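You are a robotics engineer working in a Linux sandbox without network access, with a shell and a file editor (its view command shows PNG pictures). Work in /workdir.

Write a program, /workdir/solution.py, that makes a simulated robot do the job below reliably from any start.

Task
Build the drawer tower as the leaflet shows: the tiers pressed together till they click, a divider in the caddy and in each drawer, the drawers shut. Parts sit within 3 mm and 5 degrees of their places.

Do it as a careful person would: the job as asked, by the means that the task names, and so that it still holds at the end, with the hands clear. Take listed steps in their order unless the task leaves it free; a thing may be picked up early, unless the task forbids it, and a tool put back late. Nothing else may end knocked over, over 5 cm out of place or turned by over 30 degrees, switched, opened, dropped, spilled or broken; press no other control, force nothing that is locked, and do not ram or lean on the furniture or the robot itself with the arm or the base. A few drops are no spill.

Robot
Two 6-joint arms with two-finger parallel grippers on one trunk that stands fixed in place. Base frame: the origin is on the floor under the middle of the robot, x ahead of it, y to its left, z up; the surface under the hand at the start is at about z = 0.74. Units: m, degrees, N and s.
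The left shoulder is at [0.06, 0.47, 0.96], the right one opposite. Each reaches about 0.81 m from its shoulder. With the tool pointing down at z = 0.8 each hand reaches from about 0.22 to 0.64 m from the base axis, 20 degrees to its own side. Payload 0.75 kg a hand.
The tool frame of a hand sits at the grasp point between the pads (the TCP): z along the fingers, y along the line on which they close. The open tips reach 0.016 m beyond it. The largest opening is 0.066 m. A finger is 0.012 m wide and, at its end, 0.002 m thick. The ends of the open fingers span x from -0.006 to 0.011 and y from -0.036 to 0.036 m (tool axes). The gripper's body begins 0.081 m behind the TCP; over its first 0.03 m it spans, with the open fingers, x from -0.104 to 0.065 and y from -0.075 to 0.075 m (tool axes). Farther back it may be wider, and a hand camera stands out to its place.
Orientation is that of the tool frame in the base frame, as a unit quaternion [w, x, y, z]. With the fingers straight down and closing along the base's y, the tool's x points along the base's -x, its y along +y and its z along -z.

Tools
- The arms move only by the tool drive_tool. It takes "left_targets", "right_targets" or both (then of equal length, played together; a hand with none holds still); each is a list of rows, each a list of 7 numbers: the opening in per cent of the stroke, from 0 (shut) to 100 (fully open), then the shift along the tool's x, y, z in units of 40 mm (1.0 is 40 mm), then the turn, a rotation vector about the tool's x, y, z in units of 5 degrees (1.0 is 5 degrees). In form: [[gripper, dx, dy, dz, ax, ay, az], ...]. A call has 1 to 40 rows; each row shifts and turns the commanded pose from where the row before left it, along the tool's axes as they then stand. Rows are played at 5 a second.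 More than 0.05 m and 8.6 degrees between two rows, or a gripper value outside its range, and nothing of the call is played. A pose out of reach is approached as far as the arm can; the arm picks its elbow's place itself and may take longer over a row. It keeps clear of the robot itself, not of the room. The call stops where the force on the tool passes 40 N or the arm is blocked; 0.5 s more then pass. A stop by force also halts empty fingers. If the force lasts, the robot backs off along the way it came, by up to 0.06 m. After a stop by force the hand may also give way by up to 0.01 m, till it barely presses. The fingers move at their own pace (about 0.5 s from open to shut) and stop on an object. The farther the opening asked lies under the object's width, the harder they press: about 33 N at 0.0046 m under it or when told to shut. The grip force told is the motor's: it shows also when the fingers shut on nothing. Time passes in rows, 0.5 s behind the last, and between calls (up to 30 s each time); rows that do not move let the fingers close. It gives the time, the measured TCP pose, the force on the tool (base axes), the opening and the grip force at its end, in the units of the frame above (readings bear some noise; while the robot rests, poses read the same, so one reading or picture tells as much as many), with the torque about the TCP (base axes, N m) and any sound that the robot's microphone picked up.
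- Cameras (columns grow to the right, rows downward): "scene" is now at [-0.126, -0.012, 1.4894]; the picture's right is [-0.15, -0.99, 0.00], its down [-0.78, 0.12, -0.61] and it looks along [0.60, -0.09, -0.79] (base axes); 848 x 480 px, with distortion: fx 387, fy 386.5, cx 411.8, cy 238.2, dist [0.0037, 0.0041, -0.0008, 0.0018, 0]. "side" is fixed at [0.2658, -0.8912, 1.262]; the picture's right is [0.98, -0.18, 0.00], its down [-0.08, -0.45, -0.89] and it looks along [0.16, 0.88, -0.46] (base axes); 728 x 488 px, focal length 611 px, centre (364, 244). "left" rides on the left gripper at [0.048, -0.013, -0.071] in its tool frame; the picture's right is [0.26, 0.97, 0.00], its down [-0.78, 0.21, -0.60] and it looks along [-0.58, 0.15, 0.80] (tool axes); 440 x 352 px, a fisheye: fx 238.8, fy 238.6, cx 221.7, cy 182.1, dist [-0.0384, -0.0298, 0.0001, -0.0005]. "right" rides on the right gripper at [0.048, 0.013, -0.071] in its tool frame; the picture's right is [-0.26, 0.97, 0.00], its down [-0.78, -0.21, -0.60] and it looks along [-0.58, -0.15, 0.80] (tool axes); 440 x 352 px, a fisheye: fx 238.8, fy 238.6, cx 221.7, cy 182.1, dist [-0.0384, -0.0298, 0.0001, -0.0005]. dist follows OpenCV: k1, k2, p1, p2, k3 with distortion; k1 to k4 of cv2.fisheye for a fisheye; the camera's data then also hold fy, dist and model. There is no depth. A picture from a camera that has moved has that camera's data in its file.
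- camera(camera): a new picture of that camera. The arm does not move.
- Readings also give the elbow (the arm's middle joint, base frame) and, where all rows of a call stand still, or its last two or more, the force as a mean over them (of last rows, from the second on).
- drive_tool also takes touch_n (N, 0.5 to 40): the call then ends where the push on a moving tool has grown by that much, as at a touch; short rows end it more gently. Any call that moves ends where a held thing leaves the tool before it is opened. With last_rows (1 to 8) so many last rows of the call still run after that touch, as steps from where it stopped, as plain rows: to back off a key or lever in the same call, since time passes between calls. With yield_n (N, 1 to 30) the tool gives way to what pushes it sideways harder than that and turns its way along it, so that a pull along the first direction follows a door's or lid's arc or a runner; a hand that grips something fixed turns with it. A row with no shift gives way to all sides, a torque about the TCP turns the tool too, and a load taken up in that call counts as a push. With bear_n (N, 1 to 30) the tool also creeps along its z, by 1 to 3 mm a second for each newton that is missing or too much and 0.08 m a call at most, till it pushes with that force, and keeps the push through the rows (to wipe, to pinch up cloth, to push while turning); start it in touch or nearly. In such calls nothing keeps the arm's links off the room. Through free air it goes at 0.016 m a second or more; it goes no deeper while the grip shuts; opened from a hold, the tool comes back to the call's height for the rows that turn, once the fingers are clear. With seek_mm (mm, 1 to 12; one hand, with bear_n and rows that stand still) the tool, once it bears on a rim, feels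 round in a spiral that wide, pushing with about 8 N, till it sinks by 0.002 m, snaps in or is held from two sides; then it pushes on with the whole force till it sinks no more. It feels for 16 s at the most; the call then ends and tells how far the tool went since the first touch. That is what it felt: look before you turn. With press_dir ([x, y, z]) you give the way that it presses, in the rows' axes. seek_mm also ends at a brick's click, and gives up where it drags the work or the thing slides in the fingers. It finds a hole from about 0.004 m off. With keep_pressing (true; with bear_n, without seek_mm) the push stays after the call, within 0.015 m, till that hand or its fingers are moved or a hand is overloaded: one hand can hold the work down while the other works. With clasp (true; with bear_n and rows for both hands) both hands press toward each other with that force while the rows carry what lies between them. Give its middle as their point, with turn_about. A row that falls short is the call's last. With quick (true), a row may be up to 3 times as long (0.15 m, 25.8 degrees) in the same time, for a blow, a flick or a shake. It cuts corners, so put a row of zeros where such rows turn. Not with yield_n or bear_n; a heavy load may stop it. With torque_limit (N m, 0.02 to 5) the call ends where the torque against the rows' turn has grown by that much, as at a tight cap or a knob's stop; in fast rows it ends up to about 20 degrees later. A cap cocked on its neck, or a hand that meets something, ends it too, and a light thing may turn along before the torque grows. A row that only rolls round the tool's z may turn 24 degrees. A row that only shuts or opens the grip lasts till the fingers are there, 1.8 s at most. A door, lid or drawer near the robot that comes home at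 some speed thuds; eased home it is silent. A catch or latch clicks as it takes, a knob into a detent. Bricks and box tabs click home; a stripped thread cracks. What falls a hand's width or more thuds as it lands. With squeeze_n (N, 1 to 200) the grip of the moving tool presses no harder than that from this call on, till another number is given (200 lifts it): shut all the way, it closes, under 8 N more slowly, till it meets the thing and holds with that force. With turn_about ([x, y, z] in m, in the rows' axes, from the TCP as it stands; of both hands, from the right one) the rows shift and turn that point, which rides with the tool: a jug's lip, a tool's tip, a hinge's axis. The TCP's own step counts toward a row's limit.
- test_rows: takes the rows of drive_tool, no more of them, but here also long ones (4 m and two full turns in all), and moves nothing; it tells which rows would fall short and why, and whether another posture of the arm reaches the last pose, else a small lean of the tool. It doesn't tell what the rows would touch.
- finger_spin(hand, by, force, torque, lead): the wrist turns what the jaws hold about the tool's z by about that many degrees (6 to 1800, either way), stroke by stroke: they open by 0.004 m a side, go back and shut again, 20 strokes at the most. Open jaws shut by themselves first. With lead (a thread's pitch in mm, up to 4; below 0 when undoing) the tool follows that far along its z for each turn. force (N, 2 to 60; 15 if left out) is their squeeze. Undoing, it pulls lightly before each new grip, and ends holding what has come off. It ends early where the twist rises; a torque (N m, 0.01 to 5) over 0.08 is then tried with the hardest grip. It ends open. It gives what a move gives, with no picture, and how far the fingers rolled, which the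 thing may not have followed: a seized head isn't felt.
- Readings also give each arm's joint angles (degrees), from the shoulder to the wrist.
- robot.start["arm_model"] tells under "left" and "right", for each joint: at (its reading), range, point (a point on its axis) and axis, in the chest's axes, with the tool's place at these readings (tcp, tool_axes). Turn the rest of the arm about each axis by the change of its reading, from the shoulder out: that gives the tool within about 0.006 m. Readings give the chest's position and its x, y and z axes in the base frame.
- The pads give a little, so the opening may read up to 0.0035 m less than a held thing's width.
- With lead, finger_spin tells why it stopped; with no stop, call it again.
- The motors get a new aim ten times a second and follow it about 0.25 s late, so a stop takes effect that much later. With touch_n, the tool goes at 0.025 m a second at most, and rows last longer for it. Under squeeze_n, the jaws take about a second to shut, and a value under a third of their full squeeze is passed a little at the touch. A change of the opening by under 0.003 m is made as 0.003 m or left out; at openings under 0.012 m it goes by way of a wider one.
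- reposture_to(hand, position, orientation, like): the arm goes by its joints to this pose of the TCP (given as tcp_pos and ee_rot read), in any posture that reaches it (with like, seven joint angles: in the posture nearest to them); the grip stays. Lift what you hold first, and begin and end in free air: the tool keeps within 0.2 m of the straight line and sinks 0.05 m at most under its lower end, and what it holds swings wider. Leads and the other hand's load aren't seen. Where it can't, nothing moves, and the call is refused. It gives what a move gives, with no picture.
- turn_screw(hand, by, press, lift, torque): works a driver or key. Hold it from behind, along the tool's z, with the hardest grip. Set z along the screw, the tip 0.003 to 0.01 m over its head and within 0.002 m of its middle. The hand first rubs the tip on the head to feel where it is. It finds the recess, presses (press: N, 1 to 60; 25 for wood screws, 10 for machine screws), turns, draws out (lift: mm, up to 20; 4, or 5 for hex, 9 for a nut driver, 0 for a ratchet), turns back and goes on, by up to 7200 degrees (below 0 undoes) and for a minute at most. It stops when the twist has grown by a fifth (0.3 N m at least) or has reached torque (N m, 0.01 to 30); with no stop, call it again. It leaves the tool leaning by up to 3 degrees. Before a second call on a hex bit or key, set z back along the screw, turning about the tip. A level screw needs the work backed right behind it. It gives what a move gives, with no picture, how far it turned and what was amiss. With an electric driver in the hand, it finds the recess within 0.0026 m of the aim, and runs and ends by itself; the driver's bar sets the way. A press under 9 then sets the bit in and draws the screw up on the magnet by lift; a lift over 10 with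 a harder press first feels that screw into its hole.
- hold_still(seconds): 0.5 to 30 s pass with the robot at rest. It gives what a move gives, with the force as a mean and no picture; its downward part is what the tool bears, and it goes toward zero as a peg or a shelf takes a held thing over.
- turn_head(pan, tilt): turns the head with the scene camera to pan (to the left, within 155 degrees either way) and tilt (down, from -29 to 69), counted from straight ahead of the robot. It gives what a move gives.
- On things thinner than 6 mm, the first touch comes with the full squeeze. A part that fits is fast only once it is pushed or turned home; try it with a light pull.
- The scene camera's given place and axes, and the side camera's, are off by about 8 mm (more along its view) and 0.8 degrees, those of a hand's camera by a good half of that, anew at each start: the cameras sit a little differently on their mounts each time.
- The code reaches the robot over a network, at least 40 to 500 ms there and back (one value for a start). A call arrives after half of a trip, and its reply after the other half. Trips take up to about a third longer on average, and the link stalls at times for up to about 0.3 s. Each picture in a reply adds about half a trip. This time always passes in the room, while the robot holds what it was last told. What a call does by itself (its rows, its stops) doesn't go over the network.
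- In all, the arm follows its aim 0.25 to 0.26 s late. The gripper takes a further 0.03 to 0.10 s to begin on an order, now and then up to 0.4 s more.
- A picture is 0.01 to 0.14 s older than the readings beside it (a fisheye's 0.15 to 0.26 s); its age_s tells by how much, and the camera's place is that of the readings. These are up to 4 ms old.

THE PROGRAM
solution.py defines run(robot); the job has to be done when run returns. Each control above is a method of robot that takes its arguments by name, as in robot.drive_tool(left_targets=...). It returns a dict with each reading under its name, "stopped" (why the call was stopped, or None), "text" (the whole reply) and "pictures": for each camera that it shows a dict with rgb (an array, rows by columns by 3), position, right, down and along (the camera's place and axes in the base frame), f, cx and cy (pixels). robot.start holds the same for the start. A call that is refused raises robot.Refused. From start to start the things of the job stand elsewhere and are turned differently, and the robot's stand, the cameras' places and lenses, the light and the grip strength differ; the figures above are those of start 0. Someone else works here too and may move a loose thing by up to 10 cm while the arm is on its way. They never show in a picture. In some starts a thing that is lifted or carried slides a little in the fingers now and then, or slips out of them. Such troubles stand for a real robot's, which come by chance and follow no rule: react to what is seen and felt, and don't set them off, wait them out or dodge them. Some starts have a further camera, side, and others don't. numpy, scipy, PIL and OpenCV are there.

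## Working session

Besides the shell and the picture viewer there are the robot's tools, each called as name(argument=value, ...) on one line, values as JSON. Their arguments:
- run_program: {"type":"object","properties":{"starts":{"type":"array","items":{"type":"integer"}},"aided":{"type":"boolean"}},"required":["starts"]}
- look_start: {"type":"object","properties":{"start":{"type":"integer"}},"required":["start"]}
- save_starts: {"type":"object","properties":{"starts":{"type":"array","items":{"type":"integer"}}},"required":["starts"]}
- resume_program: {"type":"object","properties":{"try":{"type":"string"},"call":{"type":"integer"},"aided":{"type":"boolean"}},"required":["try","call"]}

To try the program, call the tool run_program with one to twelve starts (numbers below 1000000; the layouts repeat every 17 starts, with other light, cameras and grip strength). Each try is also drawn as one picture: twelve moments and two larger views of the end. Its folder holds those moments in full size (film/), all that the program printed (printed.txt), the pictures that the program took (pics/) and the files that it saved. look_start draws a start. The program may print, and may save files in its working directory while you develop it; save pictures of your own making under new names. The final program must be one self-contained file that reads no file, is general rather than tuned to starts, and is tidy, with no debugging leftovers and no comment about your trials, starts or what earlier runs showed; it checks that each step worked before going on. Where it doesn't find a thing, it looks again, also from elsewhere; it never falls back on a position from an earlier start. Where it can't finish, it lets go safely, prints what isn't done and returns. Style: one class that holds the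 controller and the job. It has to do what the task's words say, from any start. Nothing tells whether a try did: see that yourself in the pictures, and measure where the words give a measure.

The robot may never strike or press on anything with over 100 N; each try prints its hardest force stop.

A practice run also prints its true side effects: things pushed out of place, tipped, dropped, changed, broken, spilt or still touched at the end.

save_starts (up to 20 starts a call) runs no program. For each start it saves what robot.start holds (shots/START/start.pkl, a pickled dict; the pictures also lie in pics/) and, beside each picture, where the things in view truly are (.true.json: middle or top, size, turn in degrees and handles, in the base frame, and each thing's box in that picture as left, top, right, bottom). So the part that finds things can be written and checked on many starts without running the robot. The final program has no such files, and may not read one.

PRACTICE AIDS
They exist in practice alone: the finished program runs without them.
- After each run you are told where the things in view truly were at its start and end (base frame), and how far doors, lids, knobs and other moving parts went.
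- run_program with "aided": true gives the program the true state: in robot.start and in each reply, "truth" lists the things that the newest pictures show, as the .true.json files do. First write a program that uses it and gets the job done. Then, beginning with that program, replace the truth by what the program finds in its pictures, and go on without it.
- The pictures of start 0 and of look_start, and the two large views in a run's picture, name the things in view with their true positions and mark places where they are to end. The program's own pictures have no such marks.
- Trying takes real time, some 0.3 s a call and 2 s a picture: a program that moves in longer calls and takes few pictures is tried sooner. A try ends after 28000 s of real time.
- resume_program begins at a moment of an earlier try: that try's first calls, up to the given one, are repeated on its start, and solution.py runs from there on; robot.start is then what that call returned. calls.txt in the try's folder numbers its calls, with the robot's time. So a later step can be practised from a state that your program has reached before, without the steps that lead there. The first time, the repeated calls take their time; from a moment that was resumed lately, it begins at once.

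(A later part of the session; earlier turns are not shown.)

```bash
cd /workdir; ls -la . dev dev/src; wc -l dev/src/*.py dev/*.py
```

```text
.:
total 112
drwxr-xr-x  8 agent agent  4096 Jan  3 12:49 .
drwxr-xr-x 22 root  root   4096 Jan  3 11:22 ..
drwxr-xr-x  3 agent agent  4096 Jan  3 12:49 dev
drwxr-xr-x  2 agent agent  4096 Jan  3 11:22 pics
drwxr-xr-x 10 agent agent  4096 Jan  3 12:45 runs
drwxr-xr-x 19 agent agent  4096 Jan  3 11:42 shots
-rw-r--r--  1 agent agent 77737 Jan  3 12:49 solution.py
drwxr-xr-x  3 agent agent  4096 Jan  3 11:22 start0
drwxr-xr-x  2 agent agent  4096 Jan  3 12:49 tmp

dev:
total 120
drwxr-xr-x 3 agent agent  4096 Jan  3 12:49 .
drwxr-xr-x 8 agent agent  4096 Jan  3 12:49 ..
-rw-r--r-- 1 agent agent  5601 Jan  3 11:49 base.py
-rwxr-xr-x 1 agent agent   306 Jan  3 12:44 build.sh
-rw-r--r-- 1 agent agent  4667 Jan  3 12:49 debug.py
-rw-r--r-- 1 agent agent   305 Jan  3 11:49 dry.py
-rw-r--r-- 1 agent agent  1123 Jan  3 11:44 e1.py
-rw-r--r-- 1 agent agent   745 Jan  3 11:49 e2.py
-rw-r--r-- 1 agent agent  1985 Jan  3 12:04 e3.py
-rw-r--r-- 1 agent agent   803 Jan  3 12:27 e4.py
-rw-r--r-- 1 agent agent   935 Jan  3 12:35 e5.py
-rw-r--r-- 1 agent agent  1388 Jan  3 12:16 f1.py
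-rw-r--r-- 1 agent agent  2383 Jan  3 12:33 f2.py
-rw-r--r-- 1 agent agent  1856 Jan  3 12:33 f3.py
-rw-r--r-- 1 agent agent  1223 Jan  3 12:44 fake.py
-rw-r--r-- 1 agent agent  1040 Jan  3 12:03 g1.py
-rw-r--r-- 1 agent agent  3103 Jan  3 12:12 g2.py
-rw-r--r-- 1 agent agent  1208 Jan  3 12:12 g3.py
-rw-r--r-- 1 agent agent   883 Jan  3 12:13 j1.py
-rw-r--r-- 1 agent agent  1286 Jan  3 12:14 j2.py
-rw-r--r-- 1 agent agent  1679 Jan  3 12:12 models.py
-rw-r--r-- 1 agent agent   697 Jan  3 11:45 mont.py
-rw-r--r-- 1 agent agent  2236 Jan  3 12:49 plan.py
drwxr-xr-x 2 agent agent  4096 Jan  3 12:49 src
-rw-r--r-- 1 agent agent   776 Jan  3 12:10 tagmont.py
-rw-r--r-- 1 agent agent 11549 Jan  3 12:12 vis.py

dev/src:
total 88
drwxr-xr-x 2 agent agent  4096 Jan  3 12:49 .
drwxr-xr-x 3 agent agent  4096 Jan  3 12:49 ..
-rw-r--r-- 1 agent agent 11364 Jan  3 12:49 1_geometry.py
-rw-r--r-- 1 agent agent 14756 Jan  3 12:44 2_vision.py
-rw-r--r-- 1 agent agent 14609 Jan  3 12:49 3_belief.py
-rw-r--r-- 1 agent agent 11283 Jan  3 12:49 4_motion.py
-rw-r--r-- 1 agent agent 10657 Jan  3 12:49 5_handling.py
-rw-r--r-- 1 agent agent 10401 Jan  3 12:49 6_job.py
   239 dev/src/1_geometry.py
   277 dev/src/2_vision.py
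   274 dev/src/3_belief.py
   201 dev/src/4_motion.py
   192 dev/src/5_handling.py
   197 dev/src/6_job.py
    95 dev/base.py
    72 dev/debug.py
     8 dev/dry.py
    28 dev/e1.py
    15 dev/e2.py
    35 dev/e3.py
    18 dev/e4.py
    19 dev/e5.py
    28 dev/f1.py
    43 dev/f2.py
    27 dev/f3.py
    20 dev/fake.py
    18 dev/g1.py
    47 dev/g2.py
    21 dev/g3.py
    22 dev/j1.py
    22 dev/j2.py
    22 dev/models.py
    14 dev/mont.py
    34 dev/plan.py
    13 dev/tagmont.py
   222 dev/vis.py
  2223 total
```

```bash
cd /workdir; cat dev/src/1_geometry.py
```

```text
"""Builds the drawer tower of the leaflet with two soft arms.

The head camera finds the parts and the hand cameras measure them by fitting their edges. A Kalman filter
joins these fits into one picture of the parts, the joints' offsets and the cameras' mounts. One arm brings a
part to its place while the other watches, and every step is looked at before the next one begins.

Poses are 4 x 4 matrices in metres, and small steps are (shift, rotation vector) in the axes of the thing moved.
"""
import itertools
from types import SimpleNamespace as Record

import cv2
import numpy as np
from scipy.ndimage import grey_dilation
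from scipy.spatial.distance import cdist
from scipy.spatial.transform import Rotation
from scipy.special import erf

MM, DEG = 0.001, np.pi / 180
HANDS = ('left', 'right')
OTHER = {'left': 'right', 'right': 'left'}


# ---------------------------------------------------------------- poses

def pose(R=np.eye(3), p=(0, 0, 0)):
    T = np.eye(4)
    T[:3, :3], T[:3, 3] = R, p
    return T


def shift(x=0, y=0, z=0):
    return pose(p=(x, y, z))


def turn(axis, angle):
    """A turn about the x, y or z axis, in radians."""
    i, j = {'x': (1, 2), 'y': (2, 0), 'z': (0, 1)}[axis]
    T = np.eye(4)
    T[i, i] = T[j, j] = np.cos(angle)
    T[j, i], T[i, j] = np.sin(angle), -np.sin(angle)
    return T


def inv(T):
    return pose(T[:3, :3].T, -T[:3, :3].T @ T[:3, 3])


def apply(T, points):
    return np.asarray(points) @ T[:3, :3].T + T[:3, 3]


def unit(v):
    return v / (np.linalg.norm(v, axis=-1, keepdims=True) + 1e-12)


def nudge(T, step):
    return T @ pose(cv2.Rodrigues(np.array(step[3:], float))[0], step[:3])


def gap(A, B):
    """The step that nudges A onto B."""
    D = inv(A) @ B
    return np.r_[D[:3, 3], Rotation.from_matrix(D[:3, :3]).as_rotvec()]


def adjoint(T):
    """Carries a small step from the axes of T to those in which T is given."""
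    R, (x, y, z) = T[:3, :3], T[:3, 3]
    return np.block([[R, np.array([[0, -z, y], [z, 0, -x], [-y, x, 0]]) @ R], [np.zeros((3, 3)), R]])


def spread(mm, degrees):
    """Six amounts for a step, from one or three numbers each for the shift and the turn."""
    return np.r_[np.ones(3) * mm * MM, np.ones(3) * degrees * DEG]


def heading(T):
    return np.arctan2(T[1, 0], T[0, 0])


# ---------------------------------------------------------------- the robot

SHOULDER = {'left': np.array([0.06, 0.47, 0.96]), 'right': np.array([0.06, -0.47, 0.96])}
JOINT_SIGNS = {'left': np.array([-1, 1, 1, -1, 1, -1]), 'right': np.ones(6)}
LINKS = (('z', shift()), ('y', shift(0.06, 0, 0.3) @ turn('y', -np.pi / 2)), ('y', shift(0.3)),
         ('x', shift()), ('y', shift()), ('x', shift(0.1997) @ turn('y', np.pi / 2)))
LOWEST, HIGHEST = np.array([[-120, -80, 27, -150, 14, -170], [120, 66, 160, 150, 118, 170]]) * DEG
SAG = np.array([0, -0.33, 0.15, 0, -0.12, 0]) * DEG           # a joint's aim less its angle, without friction
SLACK = np.array([0.13, 0.87, 0.42, 0.33, 0.33, 0.27]) * DEG  # how far friction keeps a joint behind its aim
OFFSET = np.array([1, 1, 1, 2.2, 2.2, 2.2]) * DEG             # lasting error of a joint's reading
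WANDER = np.array([0.2, 0.3, 0.3, 0.35, 0.35, 0.35]) * DEG    # the part of that error that changes with posture
STROKE = 66 * MM
TIP = np.array([4.5, 0, 15]) * MM
DOWN = turn('y', np.pi)


def chain(hand, q):
    """The tool's pose at the joint angles q, and each joint's place and axis."""
    T, places, axes = pose(p=SHOULDER[hand]), [], []
    for angle, (axis, link) in zip(q, LINKS):
        places.append(T[:3, 3])
        axes.append(T[:3, 'xyz'.index(axis)])
        T = T @ turn(axis, angle) @ link
    return T, np.array(places), np.array(axes)


def joints(hand, T):
    """The joint angles that put the tool at T; beyond its reach the arm comes out stretched."""
    upper, bend = np.hypot(0.3, 0.06), np.arctan2(0.06, 0.3)
    w = (T @ inv(LINKS[5][1]))[:3, 3] - SHOULDER[hand]
    elbow = np.arccos(np.clip((w @ w - upper**2 - 0.3**2) / (2 * upper * 0.3), -1, 1))
    waist = np.arctan2(w[1], w[0])
    lift = np.arctan2(np.hypot(*w[:2]), w[2]) - np.arctan2(0.3 * np.sin(elbow), upper + 0.3 * np.cos(elbow)) - bend
    M = inv(turn('z', waist) @ turn('y', lift + elbow + bend - np.pi / 2)) @ T @ turn('y', -np.pi / 2)
    return np.array([waist, lift, elbow + bend, np.arctan2(M[1, 0], -M[2, 0]),
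                     np.arccos(np.clip(M[0, 0], -1, 1)), np.arctan2(M[0, 1], M[0, 2])])


def leeway(q):
    """How far the posture is from the nearest limit of a joint."""
    return np.minimum(q - LOWEST, HIGHEST - q).min()


def finger_edge(back, front, outer):
    """A point on an edge of the finger on the +y side, so many mm back from its tip, with the jaws shut."""
    x = 9.2 + 0.223 * back if front else -0.185 * back
    return np.array([x, outer * min(2.5 + 0.375 * back, 32), 15 - back]) * MM


FINGER = np.array([finger_edge(back, *edge) for back in (*range(0, 48, 6), *range(48, 97, 12))
                   for edge in itertools.product((0, 1), repeat=2)])
PALM = np.array([(x, y, z, 5) for x in (-25, 0, 25) for y in range(-72, 73, 24) for z in (-84, -110)]
                + [(x, y, -100, 20) for x in (-86, -60, -35) for y in (-15, 15)]
                + [(48, y, z, 18) for y in (-13, 13) for z in (-82, -100)]
                + [(x, 0, z, 40) for x in (-75, -35, 0) for z in (-130, -165)] + [(0, 0, -200, 45)]) * MM


def hand_spheres(opening):
    """Spheres (centre and radius) that stand for a hand, in its tool's axes."""
    finger = np.c_[FINGER + [0, opening / 2, 0], np.zeros(len(FINGER))]
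    return np.vstack([finger, finger * [1, -1, 1, 1], PALM])


def arm_spheres(places):
    shoulder, elbow, wrist = places[1:4]
    return np.c_[np.vstack([np.linspace(shoulder, elbow, 6), np.linspace(elbow, wrist, 7)]), np.full(13, 0.05)]


# ---------------------------------------------------------------- the parts

FACES = np.array([[0, 1, 3, 2], [4, 6, 7, 5], [0, 4, 5, 1], [2, 3, 7, 6], [0, 2, 6, 4], [1, 5, 7, 3]])
EDGES = [(*sorted(set(FACES[f]) & set(FACES[g])), f, g) for f in range(6) for g in range(f) if f // 2 != g // 2]


def block(x0, x1, y0, y1, z0, z1, z1_back=None):
    """The corners of a block given in mm; its top may slope up to the back."""
    corners = np.array(list(itertools.product(sorted((x0, x1)), (y0, y1), (z0, z1))), float)
    if z1_back is not None:
        corners[[3, 7], 2] = z1_back
    return corners * MM


def make_shape(blocks, plain=(), step=3 * MM):
    """A union of blocks with points along its edges; plain blocks hide what is behind them but give no edges."""
    corners = np.array([*blocks, *plain])
    quads = corners[:, FACES]
    normal = unit(np.cross(quads[:, :, 2] - quads[:, :, 0], quads[:, :, 3] - quads[:, :, 1]))
    offset = (normal * quads[:, :, 0]).sum(-1)
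    rows = []
    for k, (a, b, f, g) in itertools.product(range(len(blocks)), EDGES):
        length = np.linalg.norm(corners[k, b] - corners[k, a])
        n = int(length / step + 0.3) if length > 1.5 * step else 0
        rows += [(k, a, b, f, g, (i + 0.5) / n) for i in range(n)]
    rows = np.array(rows)
    k, a, b, f, g = rows[:, :5].astype(int).T
    along = corners[k, b] - corners[k, a]
    points, nf, ng = corners[k, a] + along * rows[:, 5:], normal[k, f], normal[k, g]
    past_f, past_g, across = ((np.einsum('kfi,ni->nkf', normal, points + 0.2 * MM * d) < offset + 1e-7).all(2).any(1)
                              for d in (nf - ng, ng - nf, nf + ng))
    concave = across & (past_f != past_g)
    keep = concave | ~(past_f | past_g | across)
    sides = np.stack([np.where(past_f[:, None], -nf, nf), np.where(past_g[:, None], -ng, ng)], 1)
    return Record(normal=normal, offset=offset, low=corners.min(1), high=corners.max(1), step=step,
                  points=points[keep], along=unit(along)[keep], sides=sides[keep], concave=concave[keep],
                  edge=(k * 64 + a * 8 + b)[keep])


def hides(shape, eye, points):
    """Tells for each point whether the shape stands between it and the eye."""
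    rate = ((points - eye) @ shape.normal.reshape(-1, 3).T).reshape(len(points), *shape.offset.shape)
    t = (shape.offset - shape.normal @ eye - 0.05 * MM) / np.where(abs(rate) < 1e-12, 1e-12, rate)
    enter, leave = np.where(rate <= -1e-12, t, 0).max(2), np.where(rate > -1e-12, t, 1).min(2)
    return (enter < np.minimum(leave, 1)).any(1)


def ribs(inside, y, top):
    return [block(s * inside, s * (inside - 4.5), y + a, y + a + 2.4, 2.5, top) for s in (-1, 1) for a in (-4.55, 2.15)]


def make_kind(blocks, extras, colour, walls):
    """A kind of part. Walls are (x, y, height of the rim in mm, heading of the wall in degrees) of good grips."""
    fine, coarse = make_shape(blocks, extras), make_shape([*blocks, *extras], step=7 * MM)
    low, high = fine.low.min(0), fine.high.max(0)
    return Record(fine=fine, coarse=coarse, low=low, high=high, colour=colour, walls=walls)


# Each part has its origin in the middle of its seat, with -y to its front and z up.
TIER, PLUG, FLOOR, HALF_DEPTH = 46 * MM, 5 * MM, 2.5 * MM, 58 * MM
SEAT = [block(-46, 46, -58, 58, 0, 2.5), block(-42.8, 42.8, -54.8, 54.8, -5, 0)]
CASING = SEAT + [block(-46, -43.5, -58, 58, 2.5, 46), block(43.5, 46, -58, 58, 2.5, 46),
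                 block(-43.5, 43.5, 55.5, 58, 2.5, 46), block(-43.5, 43.5, -58, -55, 40, 46)]
CADDY = SEAT + [block(-46, -43.5, -58, 58, 2.5, 36, 62), block(43.5, 46, -58, 58, 2.5, 36, 62),
                block(-43.5, 43.5, 55.5, 58, 2.5, 61.4, 62), block(-43.5, 43.5, -58, -55.5, 2.5, 36, 36.6)]
DRAWER = [block(-42, 42, -58, 53, 0, 2.5), block(-42, -40, -58, 53, 2.5, 34), block(40, 42, -58, 53, 2.5, 34),
          block(-40, 40, 51, 53, 2.5, 34), block(-45, 45, -60.6, -58, 0, 40)]
KNOB = [block(-5.5, 5.5, -76.5, -68, 14.5, 25.5), block(-3, 3, -68, -60.6, 17, 23)]
CASING_WALLS = [(0, 56.75, 46, 0)] + [(x, y, 46, 90) for x in (-44.75, 44.75) for y in (0, -20, 20)]

# Colours are ranges of (log brightness, log red/green, log blue/green) against the grey of the board.
WHITE = ((0.18, 9), (-0.05, 0.09), (-0.09, 0.05))
KINDS = {
    'white casing': make_kind(CASING, [], WHITE, CASING_WALLS),
    'pink casing': make_kind(CASING, [], ((-0.5, 9), (0.28, 9), (-0.08, 0.2)), CASING_WALLS),
    'teal casing': make_kind(CASING, [], ((-9, 9), (-9, -0.18), (-0.2, 0.2)), CASING_WALLS),
    'caddy': make_kind(CADDY, ribs(43.5, 8, 42.5), WHITE,
                       [(0, 56.75, 62, 0), (0, -56.75, 36, 0)]
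                       + [(x, y, 49 + 0.224 * y, 90) for x in (-44.75, 44.75) for y in (-18, 32)]),
    'drawer': make_kind(DRAWER, ribs(40, 1, 30.5) + KNOB, ((0.08, 9), (0.03, 0.17), (-0.26, -0.09)),
                        [(x, -59.3, 40, 0) for x in (-21, 21)] + [(0, 52, 34, 0)]
                        + [(x, y, 34, 90) for x in (-41, 41) for y in (-22, 24)]),
    'purple divider': make_kind([block(-38.5, 38.5, -1.5, 1.5, 0, 29)], [], ((-9, 0), (0.08, 9), (0.17, 9)),
                                [(x, 0, 29, 0) for x in (0, -10, 10)]),
    'yellow divider': make_kind([block(-42.5, 42.5, -1.5, 1.5, 0, 46)], [], ((-9, 9), (0, 0.3), (-9, -0.58)),
                                [(x, 0, 46, 0) for x in (0, -10, 10)]),
    'holder': make_kind([block(-24, 24, 2.3, 8, 0, 11.5), block(-24, 24, -8, -2.3, 0, 11.5)], [], None, []),
}
BOARD = np.array([0.37, 0.165])
BOARD_TOP, BOARD_THICKNESS = 0.753, 13 * MM
```

```bash
cd /workdir; cat dev/src/2_vision.py
```

```text
# ---------------------------------------------------------------- vision

TAPS = np.arange(-10, 10.1, 0.5)
BLUR = 1.1
RANDOM = np.random.default_rng(0)


def prepare(data):
    """A picture with its lens, and a mask of where the robot's own black parts fill it."""
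    rgb = np.asarray(data['rgb'], np.float32)
    smooth = cv2.GaussianBlur(rgb, (0, 0), 1.0)
    bright = smooth.max(2)
    level = np.percentile(bright, 70)
    dark = (bright < 0.42 * level) & (bright - smooth.min(2) < 0.12 * level)
    blind = cv2.dilate(cv2.morphologyEx(dark.astype(np.uint8), cv2.MORPH_OPEN, np.ones((7, 7))), np.ones((7, 7)))
    blind[:4] = blind[-4:] = blind[:, :4] = blind[:, -4:] = 1
    axes = Rotation.from_matrix(np.array([data['right'], data['down'], data['along']]).T).as_matrix()
    return Record(rgb=rgb, smooth=smooth, level=level, blind=blind, read=pose(axes, data['position']),
                  focal=np.array([data['f'], data.get('fy', data['f'])]), centre=np.array([data['cx'], data['cy']]),
                  dist=np.asarray(data.get('dist', np.zeros(5)), float), fisheye=data.get('model') == 'fisheye')


def project(pic, points):
    """The pixels of points given in the camera's axes."""
    x, y, z = np.moveaxis(points, -1, 0)
    k = pic.dist
    if pic.fisheye:
        r = np.hypot(x, y) + 1e-12
        t = np.minimum(np.arctan2(r, z), 1.3)
        scale = t * (1 + t**2 * (k[0] + t**2 * (k[1] + t**2 * (k[2] + t**2 * k[3])))) / r
        u, v = x * scale, y * scale
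    else:
        x, y = x / np.maximum(z, 1e-3), y / np.maximum(z, 1e-3)
        r2 = np.minimum(x * x + y * y, 3)
        scale = 1 + r2 * (k[0] + r2 * (k[1] + r2 * k[4]))
        u = x * scale + 2 * k[2] * x * y + k[3] * (r2 + 2 * x * x)
        v = y * scale + k[2] * (r2 + 2 * y * y) + 2 * k[3] * x * y
    return np.stack([u, v], -1) * pic.focal + pic.centre


def sample(image, uv):
    return cv2.remap(image, uv.astype(np.float32), None, cv2.INTER_LINEAR, borderMode=cv2.BORDER_REPLICATE)


def in_sight(pic, uv):
    x, y = np.moveaxis(np.rint(uv).astype(int), -1, 0)
    return pic.blind[y.clip(0, len(pic.blind) - 1), x.clip(0, pic.blind.shape[1] - 1)] == 0


def visible_edges(pic, bodies, k):
    """The edge points of body k that the camera can see; bodies are (shape, pose in the camera's axes)."""
    shape, T = bodies[k]
    facing = np.einsum('nsi,ni->ns', shape.sides, unit(inv(T)[:3, 3] - shape.points))
    points = apply(T, shape.points)
    keep = np.flatnonzero(np.where(shape.concave, facing.min(1) > 0.05, facing.max(1) > 0.02) & (points[:, 2] > 0.01))
    for other, place in bodies:
        back = inv(place)
        keep = keep[~hides(other, back[:3, 3], apply(back, points[keep]))]
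    points = points[keep]
    uv = project(pic, points)
    slope = np.stack([project(pic, points + d) - uv for d in np.eye(3) * 1e-5], -1) / 1e-5
    tangent = np.einsum('nij,nj->ni', slope, shape.along[keep] @ T[:3, :3].T) * shape.step
    return points, uv, slope, tangent, shape.concave[keep], shape.edge[keep] + 10000 * k, np.full(len(keep), k)


def trace(pic, bodies, count, reach):
    """Searches across the edges of the first count bodies, up to reach pixels to either side.

    Each edge point is matched together with its nearest parallel neighbours, so that a thin rim counts as one
    feature. The other bodies only hide edges. Gives None if next to nothing is in sight.
    """
    points, uv, slope, tangent, concave, edge, body = map(
        np.concatenate, zip(*(visible_edges(pic, bodies, k) for k in range(len(bodies)))))
    length, tangent = np.linalg.norm(tangent, axis=1), unit(tangent)
    normal = tangent @ [[0, 1], [-1, 0]]
    own = np.flatnonzero((body < count) & in_sight(pic, uv))
    if len(own) < 8:
        return None
    cos, sin = tangent[own] @ tangent.T, normal[own] @ tangent.T
    sideways, across = (axis[own] @ uv.T - (axis[own] * uv[own]).sum(1)[:, None] for axis in (tangent, normal))
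    across -= sideways * sin / np.where(abs(cos) > 0.9, cos, 1)
    near = (abs(cos) > 0.9) & (abs(sideways) < 0.6 * length) & (abs(across) < 6) & (edge[own, None] != edge)
    crowded = (near & (body >= count) & (abs(across) < 3.5)).any(1)
    near &= body < count
    steps = np.c_[np.where(near & (across < -0.3), across, -99).max(1), np.zeros(len(own)),
                  np.where(near & (across > 0.3), across, 99).min(1)]
    there = abs(steps) < 50
    uv, normal, length = uv[own], normal[own], np.minimum(length[own], 8)
    weight = length / 6 / there.sum(1) * np.where(concave[own], 0.4, 1) * np.where(crowded, 0.25, 1)

    low, high = (steps * there).min(1)[:, None], (steps * there).max(1)[:, None]
    window = np.clip(np.minimum(TAPS - low, high - TAPS) / 2 + 2.5, 0, 1)
    basis = erf((TAPS[:, None] - steps[:, None]) / (BLUR * 2**0.5)) / 2 * there[:, None]
    for trend in (np.ones_like(window), TAPS - (low + high) / 2):
        share = np.einsum('nki,nk->ni', basis, trend * window) / (trend**2 * window).sum(1)[:, None]
        basis -= trend[..., None] * share[:, None]
    weighted = (basis * window[..., None]).transpose(0, 2, 1)
    filters = np.linalg.solve(np.linalg.cholesky(weighted @ basis + 0.03 * np.eye(3)), weighted).astype(np.float32)

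    line = uv[:, None] + np.arange(-reach - 10, reach + 10.1, 0.5)[:, None] * normal[:, None]
    aside = (tangent[own] * length[:, None] / 3)[:, None]
    profile = sum(sample(pic.rgb, line + k * aside) for k in (-1, 0, 1)) / 3
    slid = np.lib.stride_tricks.sliding_window_view(profile, len(TAPS), axis=1)
    energy = ((slid @ filters.transpose(0, 2, 1)[:, None])**2).sum((2, 3)) * in_sight(pic, line[:, 20:-20])
    around = cv2.dilate(energy, np.ones((1, 17)))
    score = energy / (around + (0.15 * pic.level)**2) * np.sqrt(energy / (around + 1e-6))
    a, b, c = energy[:, :-2], energy[:, 1:-1], energy[:, 2:]
    heights = score[:, 1:-1] * ((b > a) & (b >= c) & (a > 0) & (c > 0))
    best = np.argsort(-heights, axis=1)[:, :4]
    a, b, c, heights = (np.take_along_axis(v, best, 1) for v in (a, b, c, heights))
    peaks = (best + 1) / 2 - reach + 0.25 * np.clip((a - c) / np.minimum(a - 2 * b + c, -1e-9), -1, 1)

    root = bodies[0][1]
    pull = np.einsum('ni,nij->nj', normal, slope[own]) @ root[:3, :3]
    return Record(uv=uv, normal=normal, edge=edge[own], weight=weight, score=score, peaks=peaks, heights=heights,
                  reach=reach, jacobian=np.c_[pull, np.cross(apply(inv(root), points[own]), pull)])


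def match(found, steps, width):
    """For trial steps of the traced body: where each edge point is drawn to, and how strongly."""
    pull = found.heights * np.exp(-0.5 * ((found.peaks - (steps @ found.jacobian.T)[..., None]) / width)**2)
    total = pull.sum(-1) + 1e-12
    return (pull * found.peaks).sum(-1) / total, found.weight * total / (total + 0.3)


def search(found, mean, covariance, widths, crowd):
    """The step that lays the traced edges best on the picture's, with its worth under the prior."""
    J, prior = found.jacobian, np.linalg.inv(covariance)
    metric = (J.T * found.weight) @ J / found.weight.sum()

    def ranked(steps, score):
        k = np.rint((steps @ J.T + found.reach) * 2).astype(int) + 1
        value = np.pad(score, ((0, 0), (1, 1)))[np.arange(len(J)), k.clip(0, score.shape[1] + 1)] @ found.weight
        worth = value - 0.5 * (((steps - mean) @ prior) * (steps - mean)).sum(1)
        order = np.argsort(-worth)[:crowd // 15]
        return steps[order], worth[order[0]], value[order[0]]

    def drawn(steps, width):
        target, weight = match(found, steps, width)
        stiffness = (J.T * weight[:, None]) @ J / width**2 + prior
        return np.linalg.solve(stiffness, ((weight * target) @ J / width**2 + prior @ mean)[..., None])[..., 0]

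    def scattered(size, width):
        return RANDOM.normal(size=(size, 6)) @ np.linalg.cholesky(np.linalg.inv(6 * metric / width**2 + prior)).T

    steps = np.r_[np.zeros((1, 6)), scattered(2 * crowd, found.reach * 0.8)]
    for width in widths:
        bell = -0.5 * (np.arange(-5 * width, 5 * width + 1)[None] / 2 / width)**2
        score = np.exp(grey_dilation(np.log(found.score + 1e-6), structure=bell))
        steps = ranked(steps, score)[0]
        steps = ranked(np.r_[steps, np.repeat(steps, 15, 0) + scattered(15 * len(steps), width)], score)[0]
        steps = np.r_[steps, drawn(drawn(steps, width), width)]
    for width in (1.2, 1, 0.8, 0.7):
        steps = drawn(steps, width)
    steps, worth, value = ranked(steps, found.score)
    return steps[0], worth / (found.weight.sum() + 2), value / (found.weight.sum() + 2)


def locate(pic, group, others, guesses, covariance):
    """Fits a rigid group of parts, each (kind, pose in the first one's axes), from one or more guessed poses.

    Gives the best pose in the camera's axes, its score from 0 to 1, and what the edges alone tell about it.
    """
    def traced(T, reach, fine):
        close = fine and np.linalg.norm(T[:3, 3]) < 0.3
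        bodies = [(kind.fine if close else kind.coarse, place)
                  for kind, place in [(kind, T @ local) for kind, local in group] + others]
        return trace(pic, bodies, len(group), reach)

    def improved(fits, reach, widths, crowd, keep):
        better = []
        for fit in fits:
            found = traced(fit.T, reach, crowd > 300)
            if found:
                step, worth, score = search(found, gap(fit.T, fit.guess), covariance, widths, crowd)
                better.append(Record(T=nudge(fit.T, step), guess=fit.guess, worth=worth, score=score))
        return sorted(better, key=lambda fit: -fit.worth)[:keep]

    first = traced(guesses[0], 2, False)
    doubt = np.sqrt(((first.jacobian @ covariance) * first.jacobian).sum(1).mean()) if first else 10
    fits = [Record(T=T, guess=T) for T in guesses]
    if doubt > 9:
        draws = RANDOM.multivariate_normal(np.zeros(6), covariance, int(min(doubt**2 / 16, 40)))
        fits += [Record(T=nudge(T, step), guess=T) for T in guesses for step in draws]
    if doubt > 2.5 or len(fits) > 1:
        fits = improved(fits, int(np.clip(3 * doubt, 8, 22)), (4, 2, 1), 150, 4)
    fits = improved(fits, 10, (3, 2, 1), 600, 1)
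    found = fits and traced(fits[0].T, 3, True)
    if not found:
        return None
    fit = fits[0]
    step, _, score = search(found, gap(fit.T, fit.guess), covariance, (), 15)
    target, weight = match(found, step, 0.9)
    _, edge = np.unique(found.edge, return_inverse=True)
    model_error = 0.25 * MM * np.linalg.norm(found.jacobian[:, :3], axis=1)
    weight = weight / (0.5**2 + (0.35**2 + model_error**2) * np.bincount(edge, weight)[edge] / 2)
    J = found.jacobian.T * weight
    return Record(T=nudge(fit.T, step), score=score, size=found.weight.sum(), found=found, step=step,
                  information=J @ found.jacobian, evidence=J @ (target - found.jacobian @ step))


def locate_fingertips(pic, mount, opening):
    """How far the fingertips lie, in the tool's axes, from where the camera's given mount puts them."""
    runs = (((30, 0, 0), (0, 0, 0), 10), ((0, 0, 0), (0, 1, 0), 6), ((0, 1, 1), (30, 1, 1), 12))
    points, along = [], []
    for side, (a, b, n) in itertools.product((-1, 1), runs):
        a, b = ((finger_edge(*end) + [0, opening / 2, 0]) * [1, side, 1] for end in (a, b))
        points += [a + (b - a) * (i + 0.5) / n for i in range(n)]
        along += [(b - a) * side] * n
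    points, view = np.array(points), inv(mount)
    outward = unit(project(pic, apply(view, points + 0.01 * np.array(along))) - project(pic, apply(view, points)))
    outward = outward @ [[0, -1], [1, 0]]
    light = np.clip(pic.smooth.max(2) / pic.level, 0.2, 0.75)
    best = np.zeros(3)
    for scatter, width in ((6, 5), (2, 3), (1, 2), (0.4, 1.5), (0.15, 1.5)):
        trials = best + RANDOM.normal(size=(2000, 3)) * scatter * MM
        uv = project(pic, apply(view, points + trials[:, None]))
        contrast = (sample(light, uv + width * outward) - sample(light, uv - width * outward)).mean(1)
        best = trials[contrast.argmax()]
    return best, contrast.max()


CELL = 3 * MM
GROUND = np.stack(np.meshgrid(np.arange(0.12, 0.85, CELL), np.arange(-0.66, 0.66, CELL), indexing='ij'), -1)


def colour_map(pic, camera, height):
    """The picture laid on a level plane, as colours against the grey of the board."""
    uv = project(pic, apply(inv(camera), np.dstack([GROUND, np.full(GROUND.shape[:2], height)])))
    seen = np.log(sample(pic.smooth, uv) + 6)
    middle = (abs(GROUND[..., 0] - 0.43) < 0.1) & (abs(GROUND[..., 1]) < 0.25)
    seen -= np.median(seen[middle], 0)
    return np.dstack([seen.mean(2), seen[..., 0] - seen[..., 1], seen[..., 2] - seen[..., 1]])


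def coloured(colours, ranges):
    low, high = np.array(ranges).T
    return ((colours > low) & (colours < high)).all(-1).astype(np.float32)


def blobs(mask, radius, count):
    """The places where a mask has patches of about that radius, the clearest first."""
    inner, outer = (cv2.GaussianBlur(mask, (0, 0), k * radius / CELL) for k in (0.55, 1.2))
    reach = np.minimum(*(np.linalg.norm(GROUND - SHOULDER[hand][:2], axis=-1) for hand in HANDS))
    strength, places = (inner - outer) * (reach < 0.8), []
    while len(places) < count and strength.max() > 0.06:
        places.append(GROUND[np.unravel_index(strength.argmax(), strength.shape)])
        strength[np.linalg.norm(GROUND - places[-1], axis=-1) < 1.6 * radius] = 0
    return places


def find_board(colours):
    """The board's pose: the rectangle of its size that has grey inside its border and wood outside."""
    grey = coloured(colours, ((-0.4, 0.2), (-0.08, 0.08), (-0.08, 0.08)))
    wood = coloured(colours, ((-0.6, 0.6), (0.14, 0.4), (-0.55, -0.2)))
    offsets = np.stack(np.meshgrid(*[np.arange(-136, 137) * CELL] * 2, indexing='ij'), -1)
    best = (-np.inf, None)
    for angle in np.arange(-120, -59, 1.5) * DEG:
        outside = (abs(offsets @ turn('z', angle)[:2, :2]) - BOARD).max(-1)
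        kernel = ((outside < 0) & (outside > -0.03)) * 1.0 - ((outside > 0) & (outside < 0.015))
        fit = cv2.filter2D(grey - wood, -1, kernel, borderType=cv2.BORDER_CONSTANT)
        if fit.max() > best[0]:
            best = fit.max(), shift(*GROUND[np.unravel_index(fit.argmax(), fit.shape)], BOARD_TOP) @ turn('z', angle)
    return best[1]


def strips(mask):
    """The middles and headings of a mask's long patches, the largest first."""
    count, labels = cv2.connectedComponents(mask.astype(np.uint8))
    found = []
    for patch in sorted((GROUND[labels == k] for k in range(1, count)), key=len, reverse=True):
        if len(patch) > 25:
            along = np.linalg.eigh(np.cov(patch.T))[1][:, 1]
            found.append((patch.mean(0), np.arctan2(along[1], along[0])))
    return found
```

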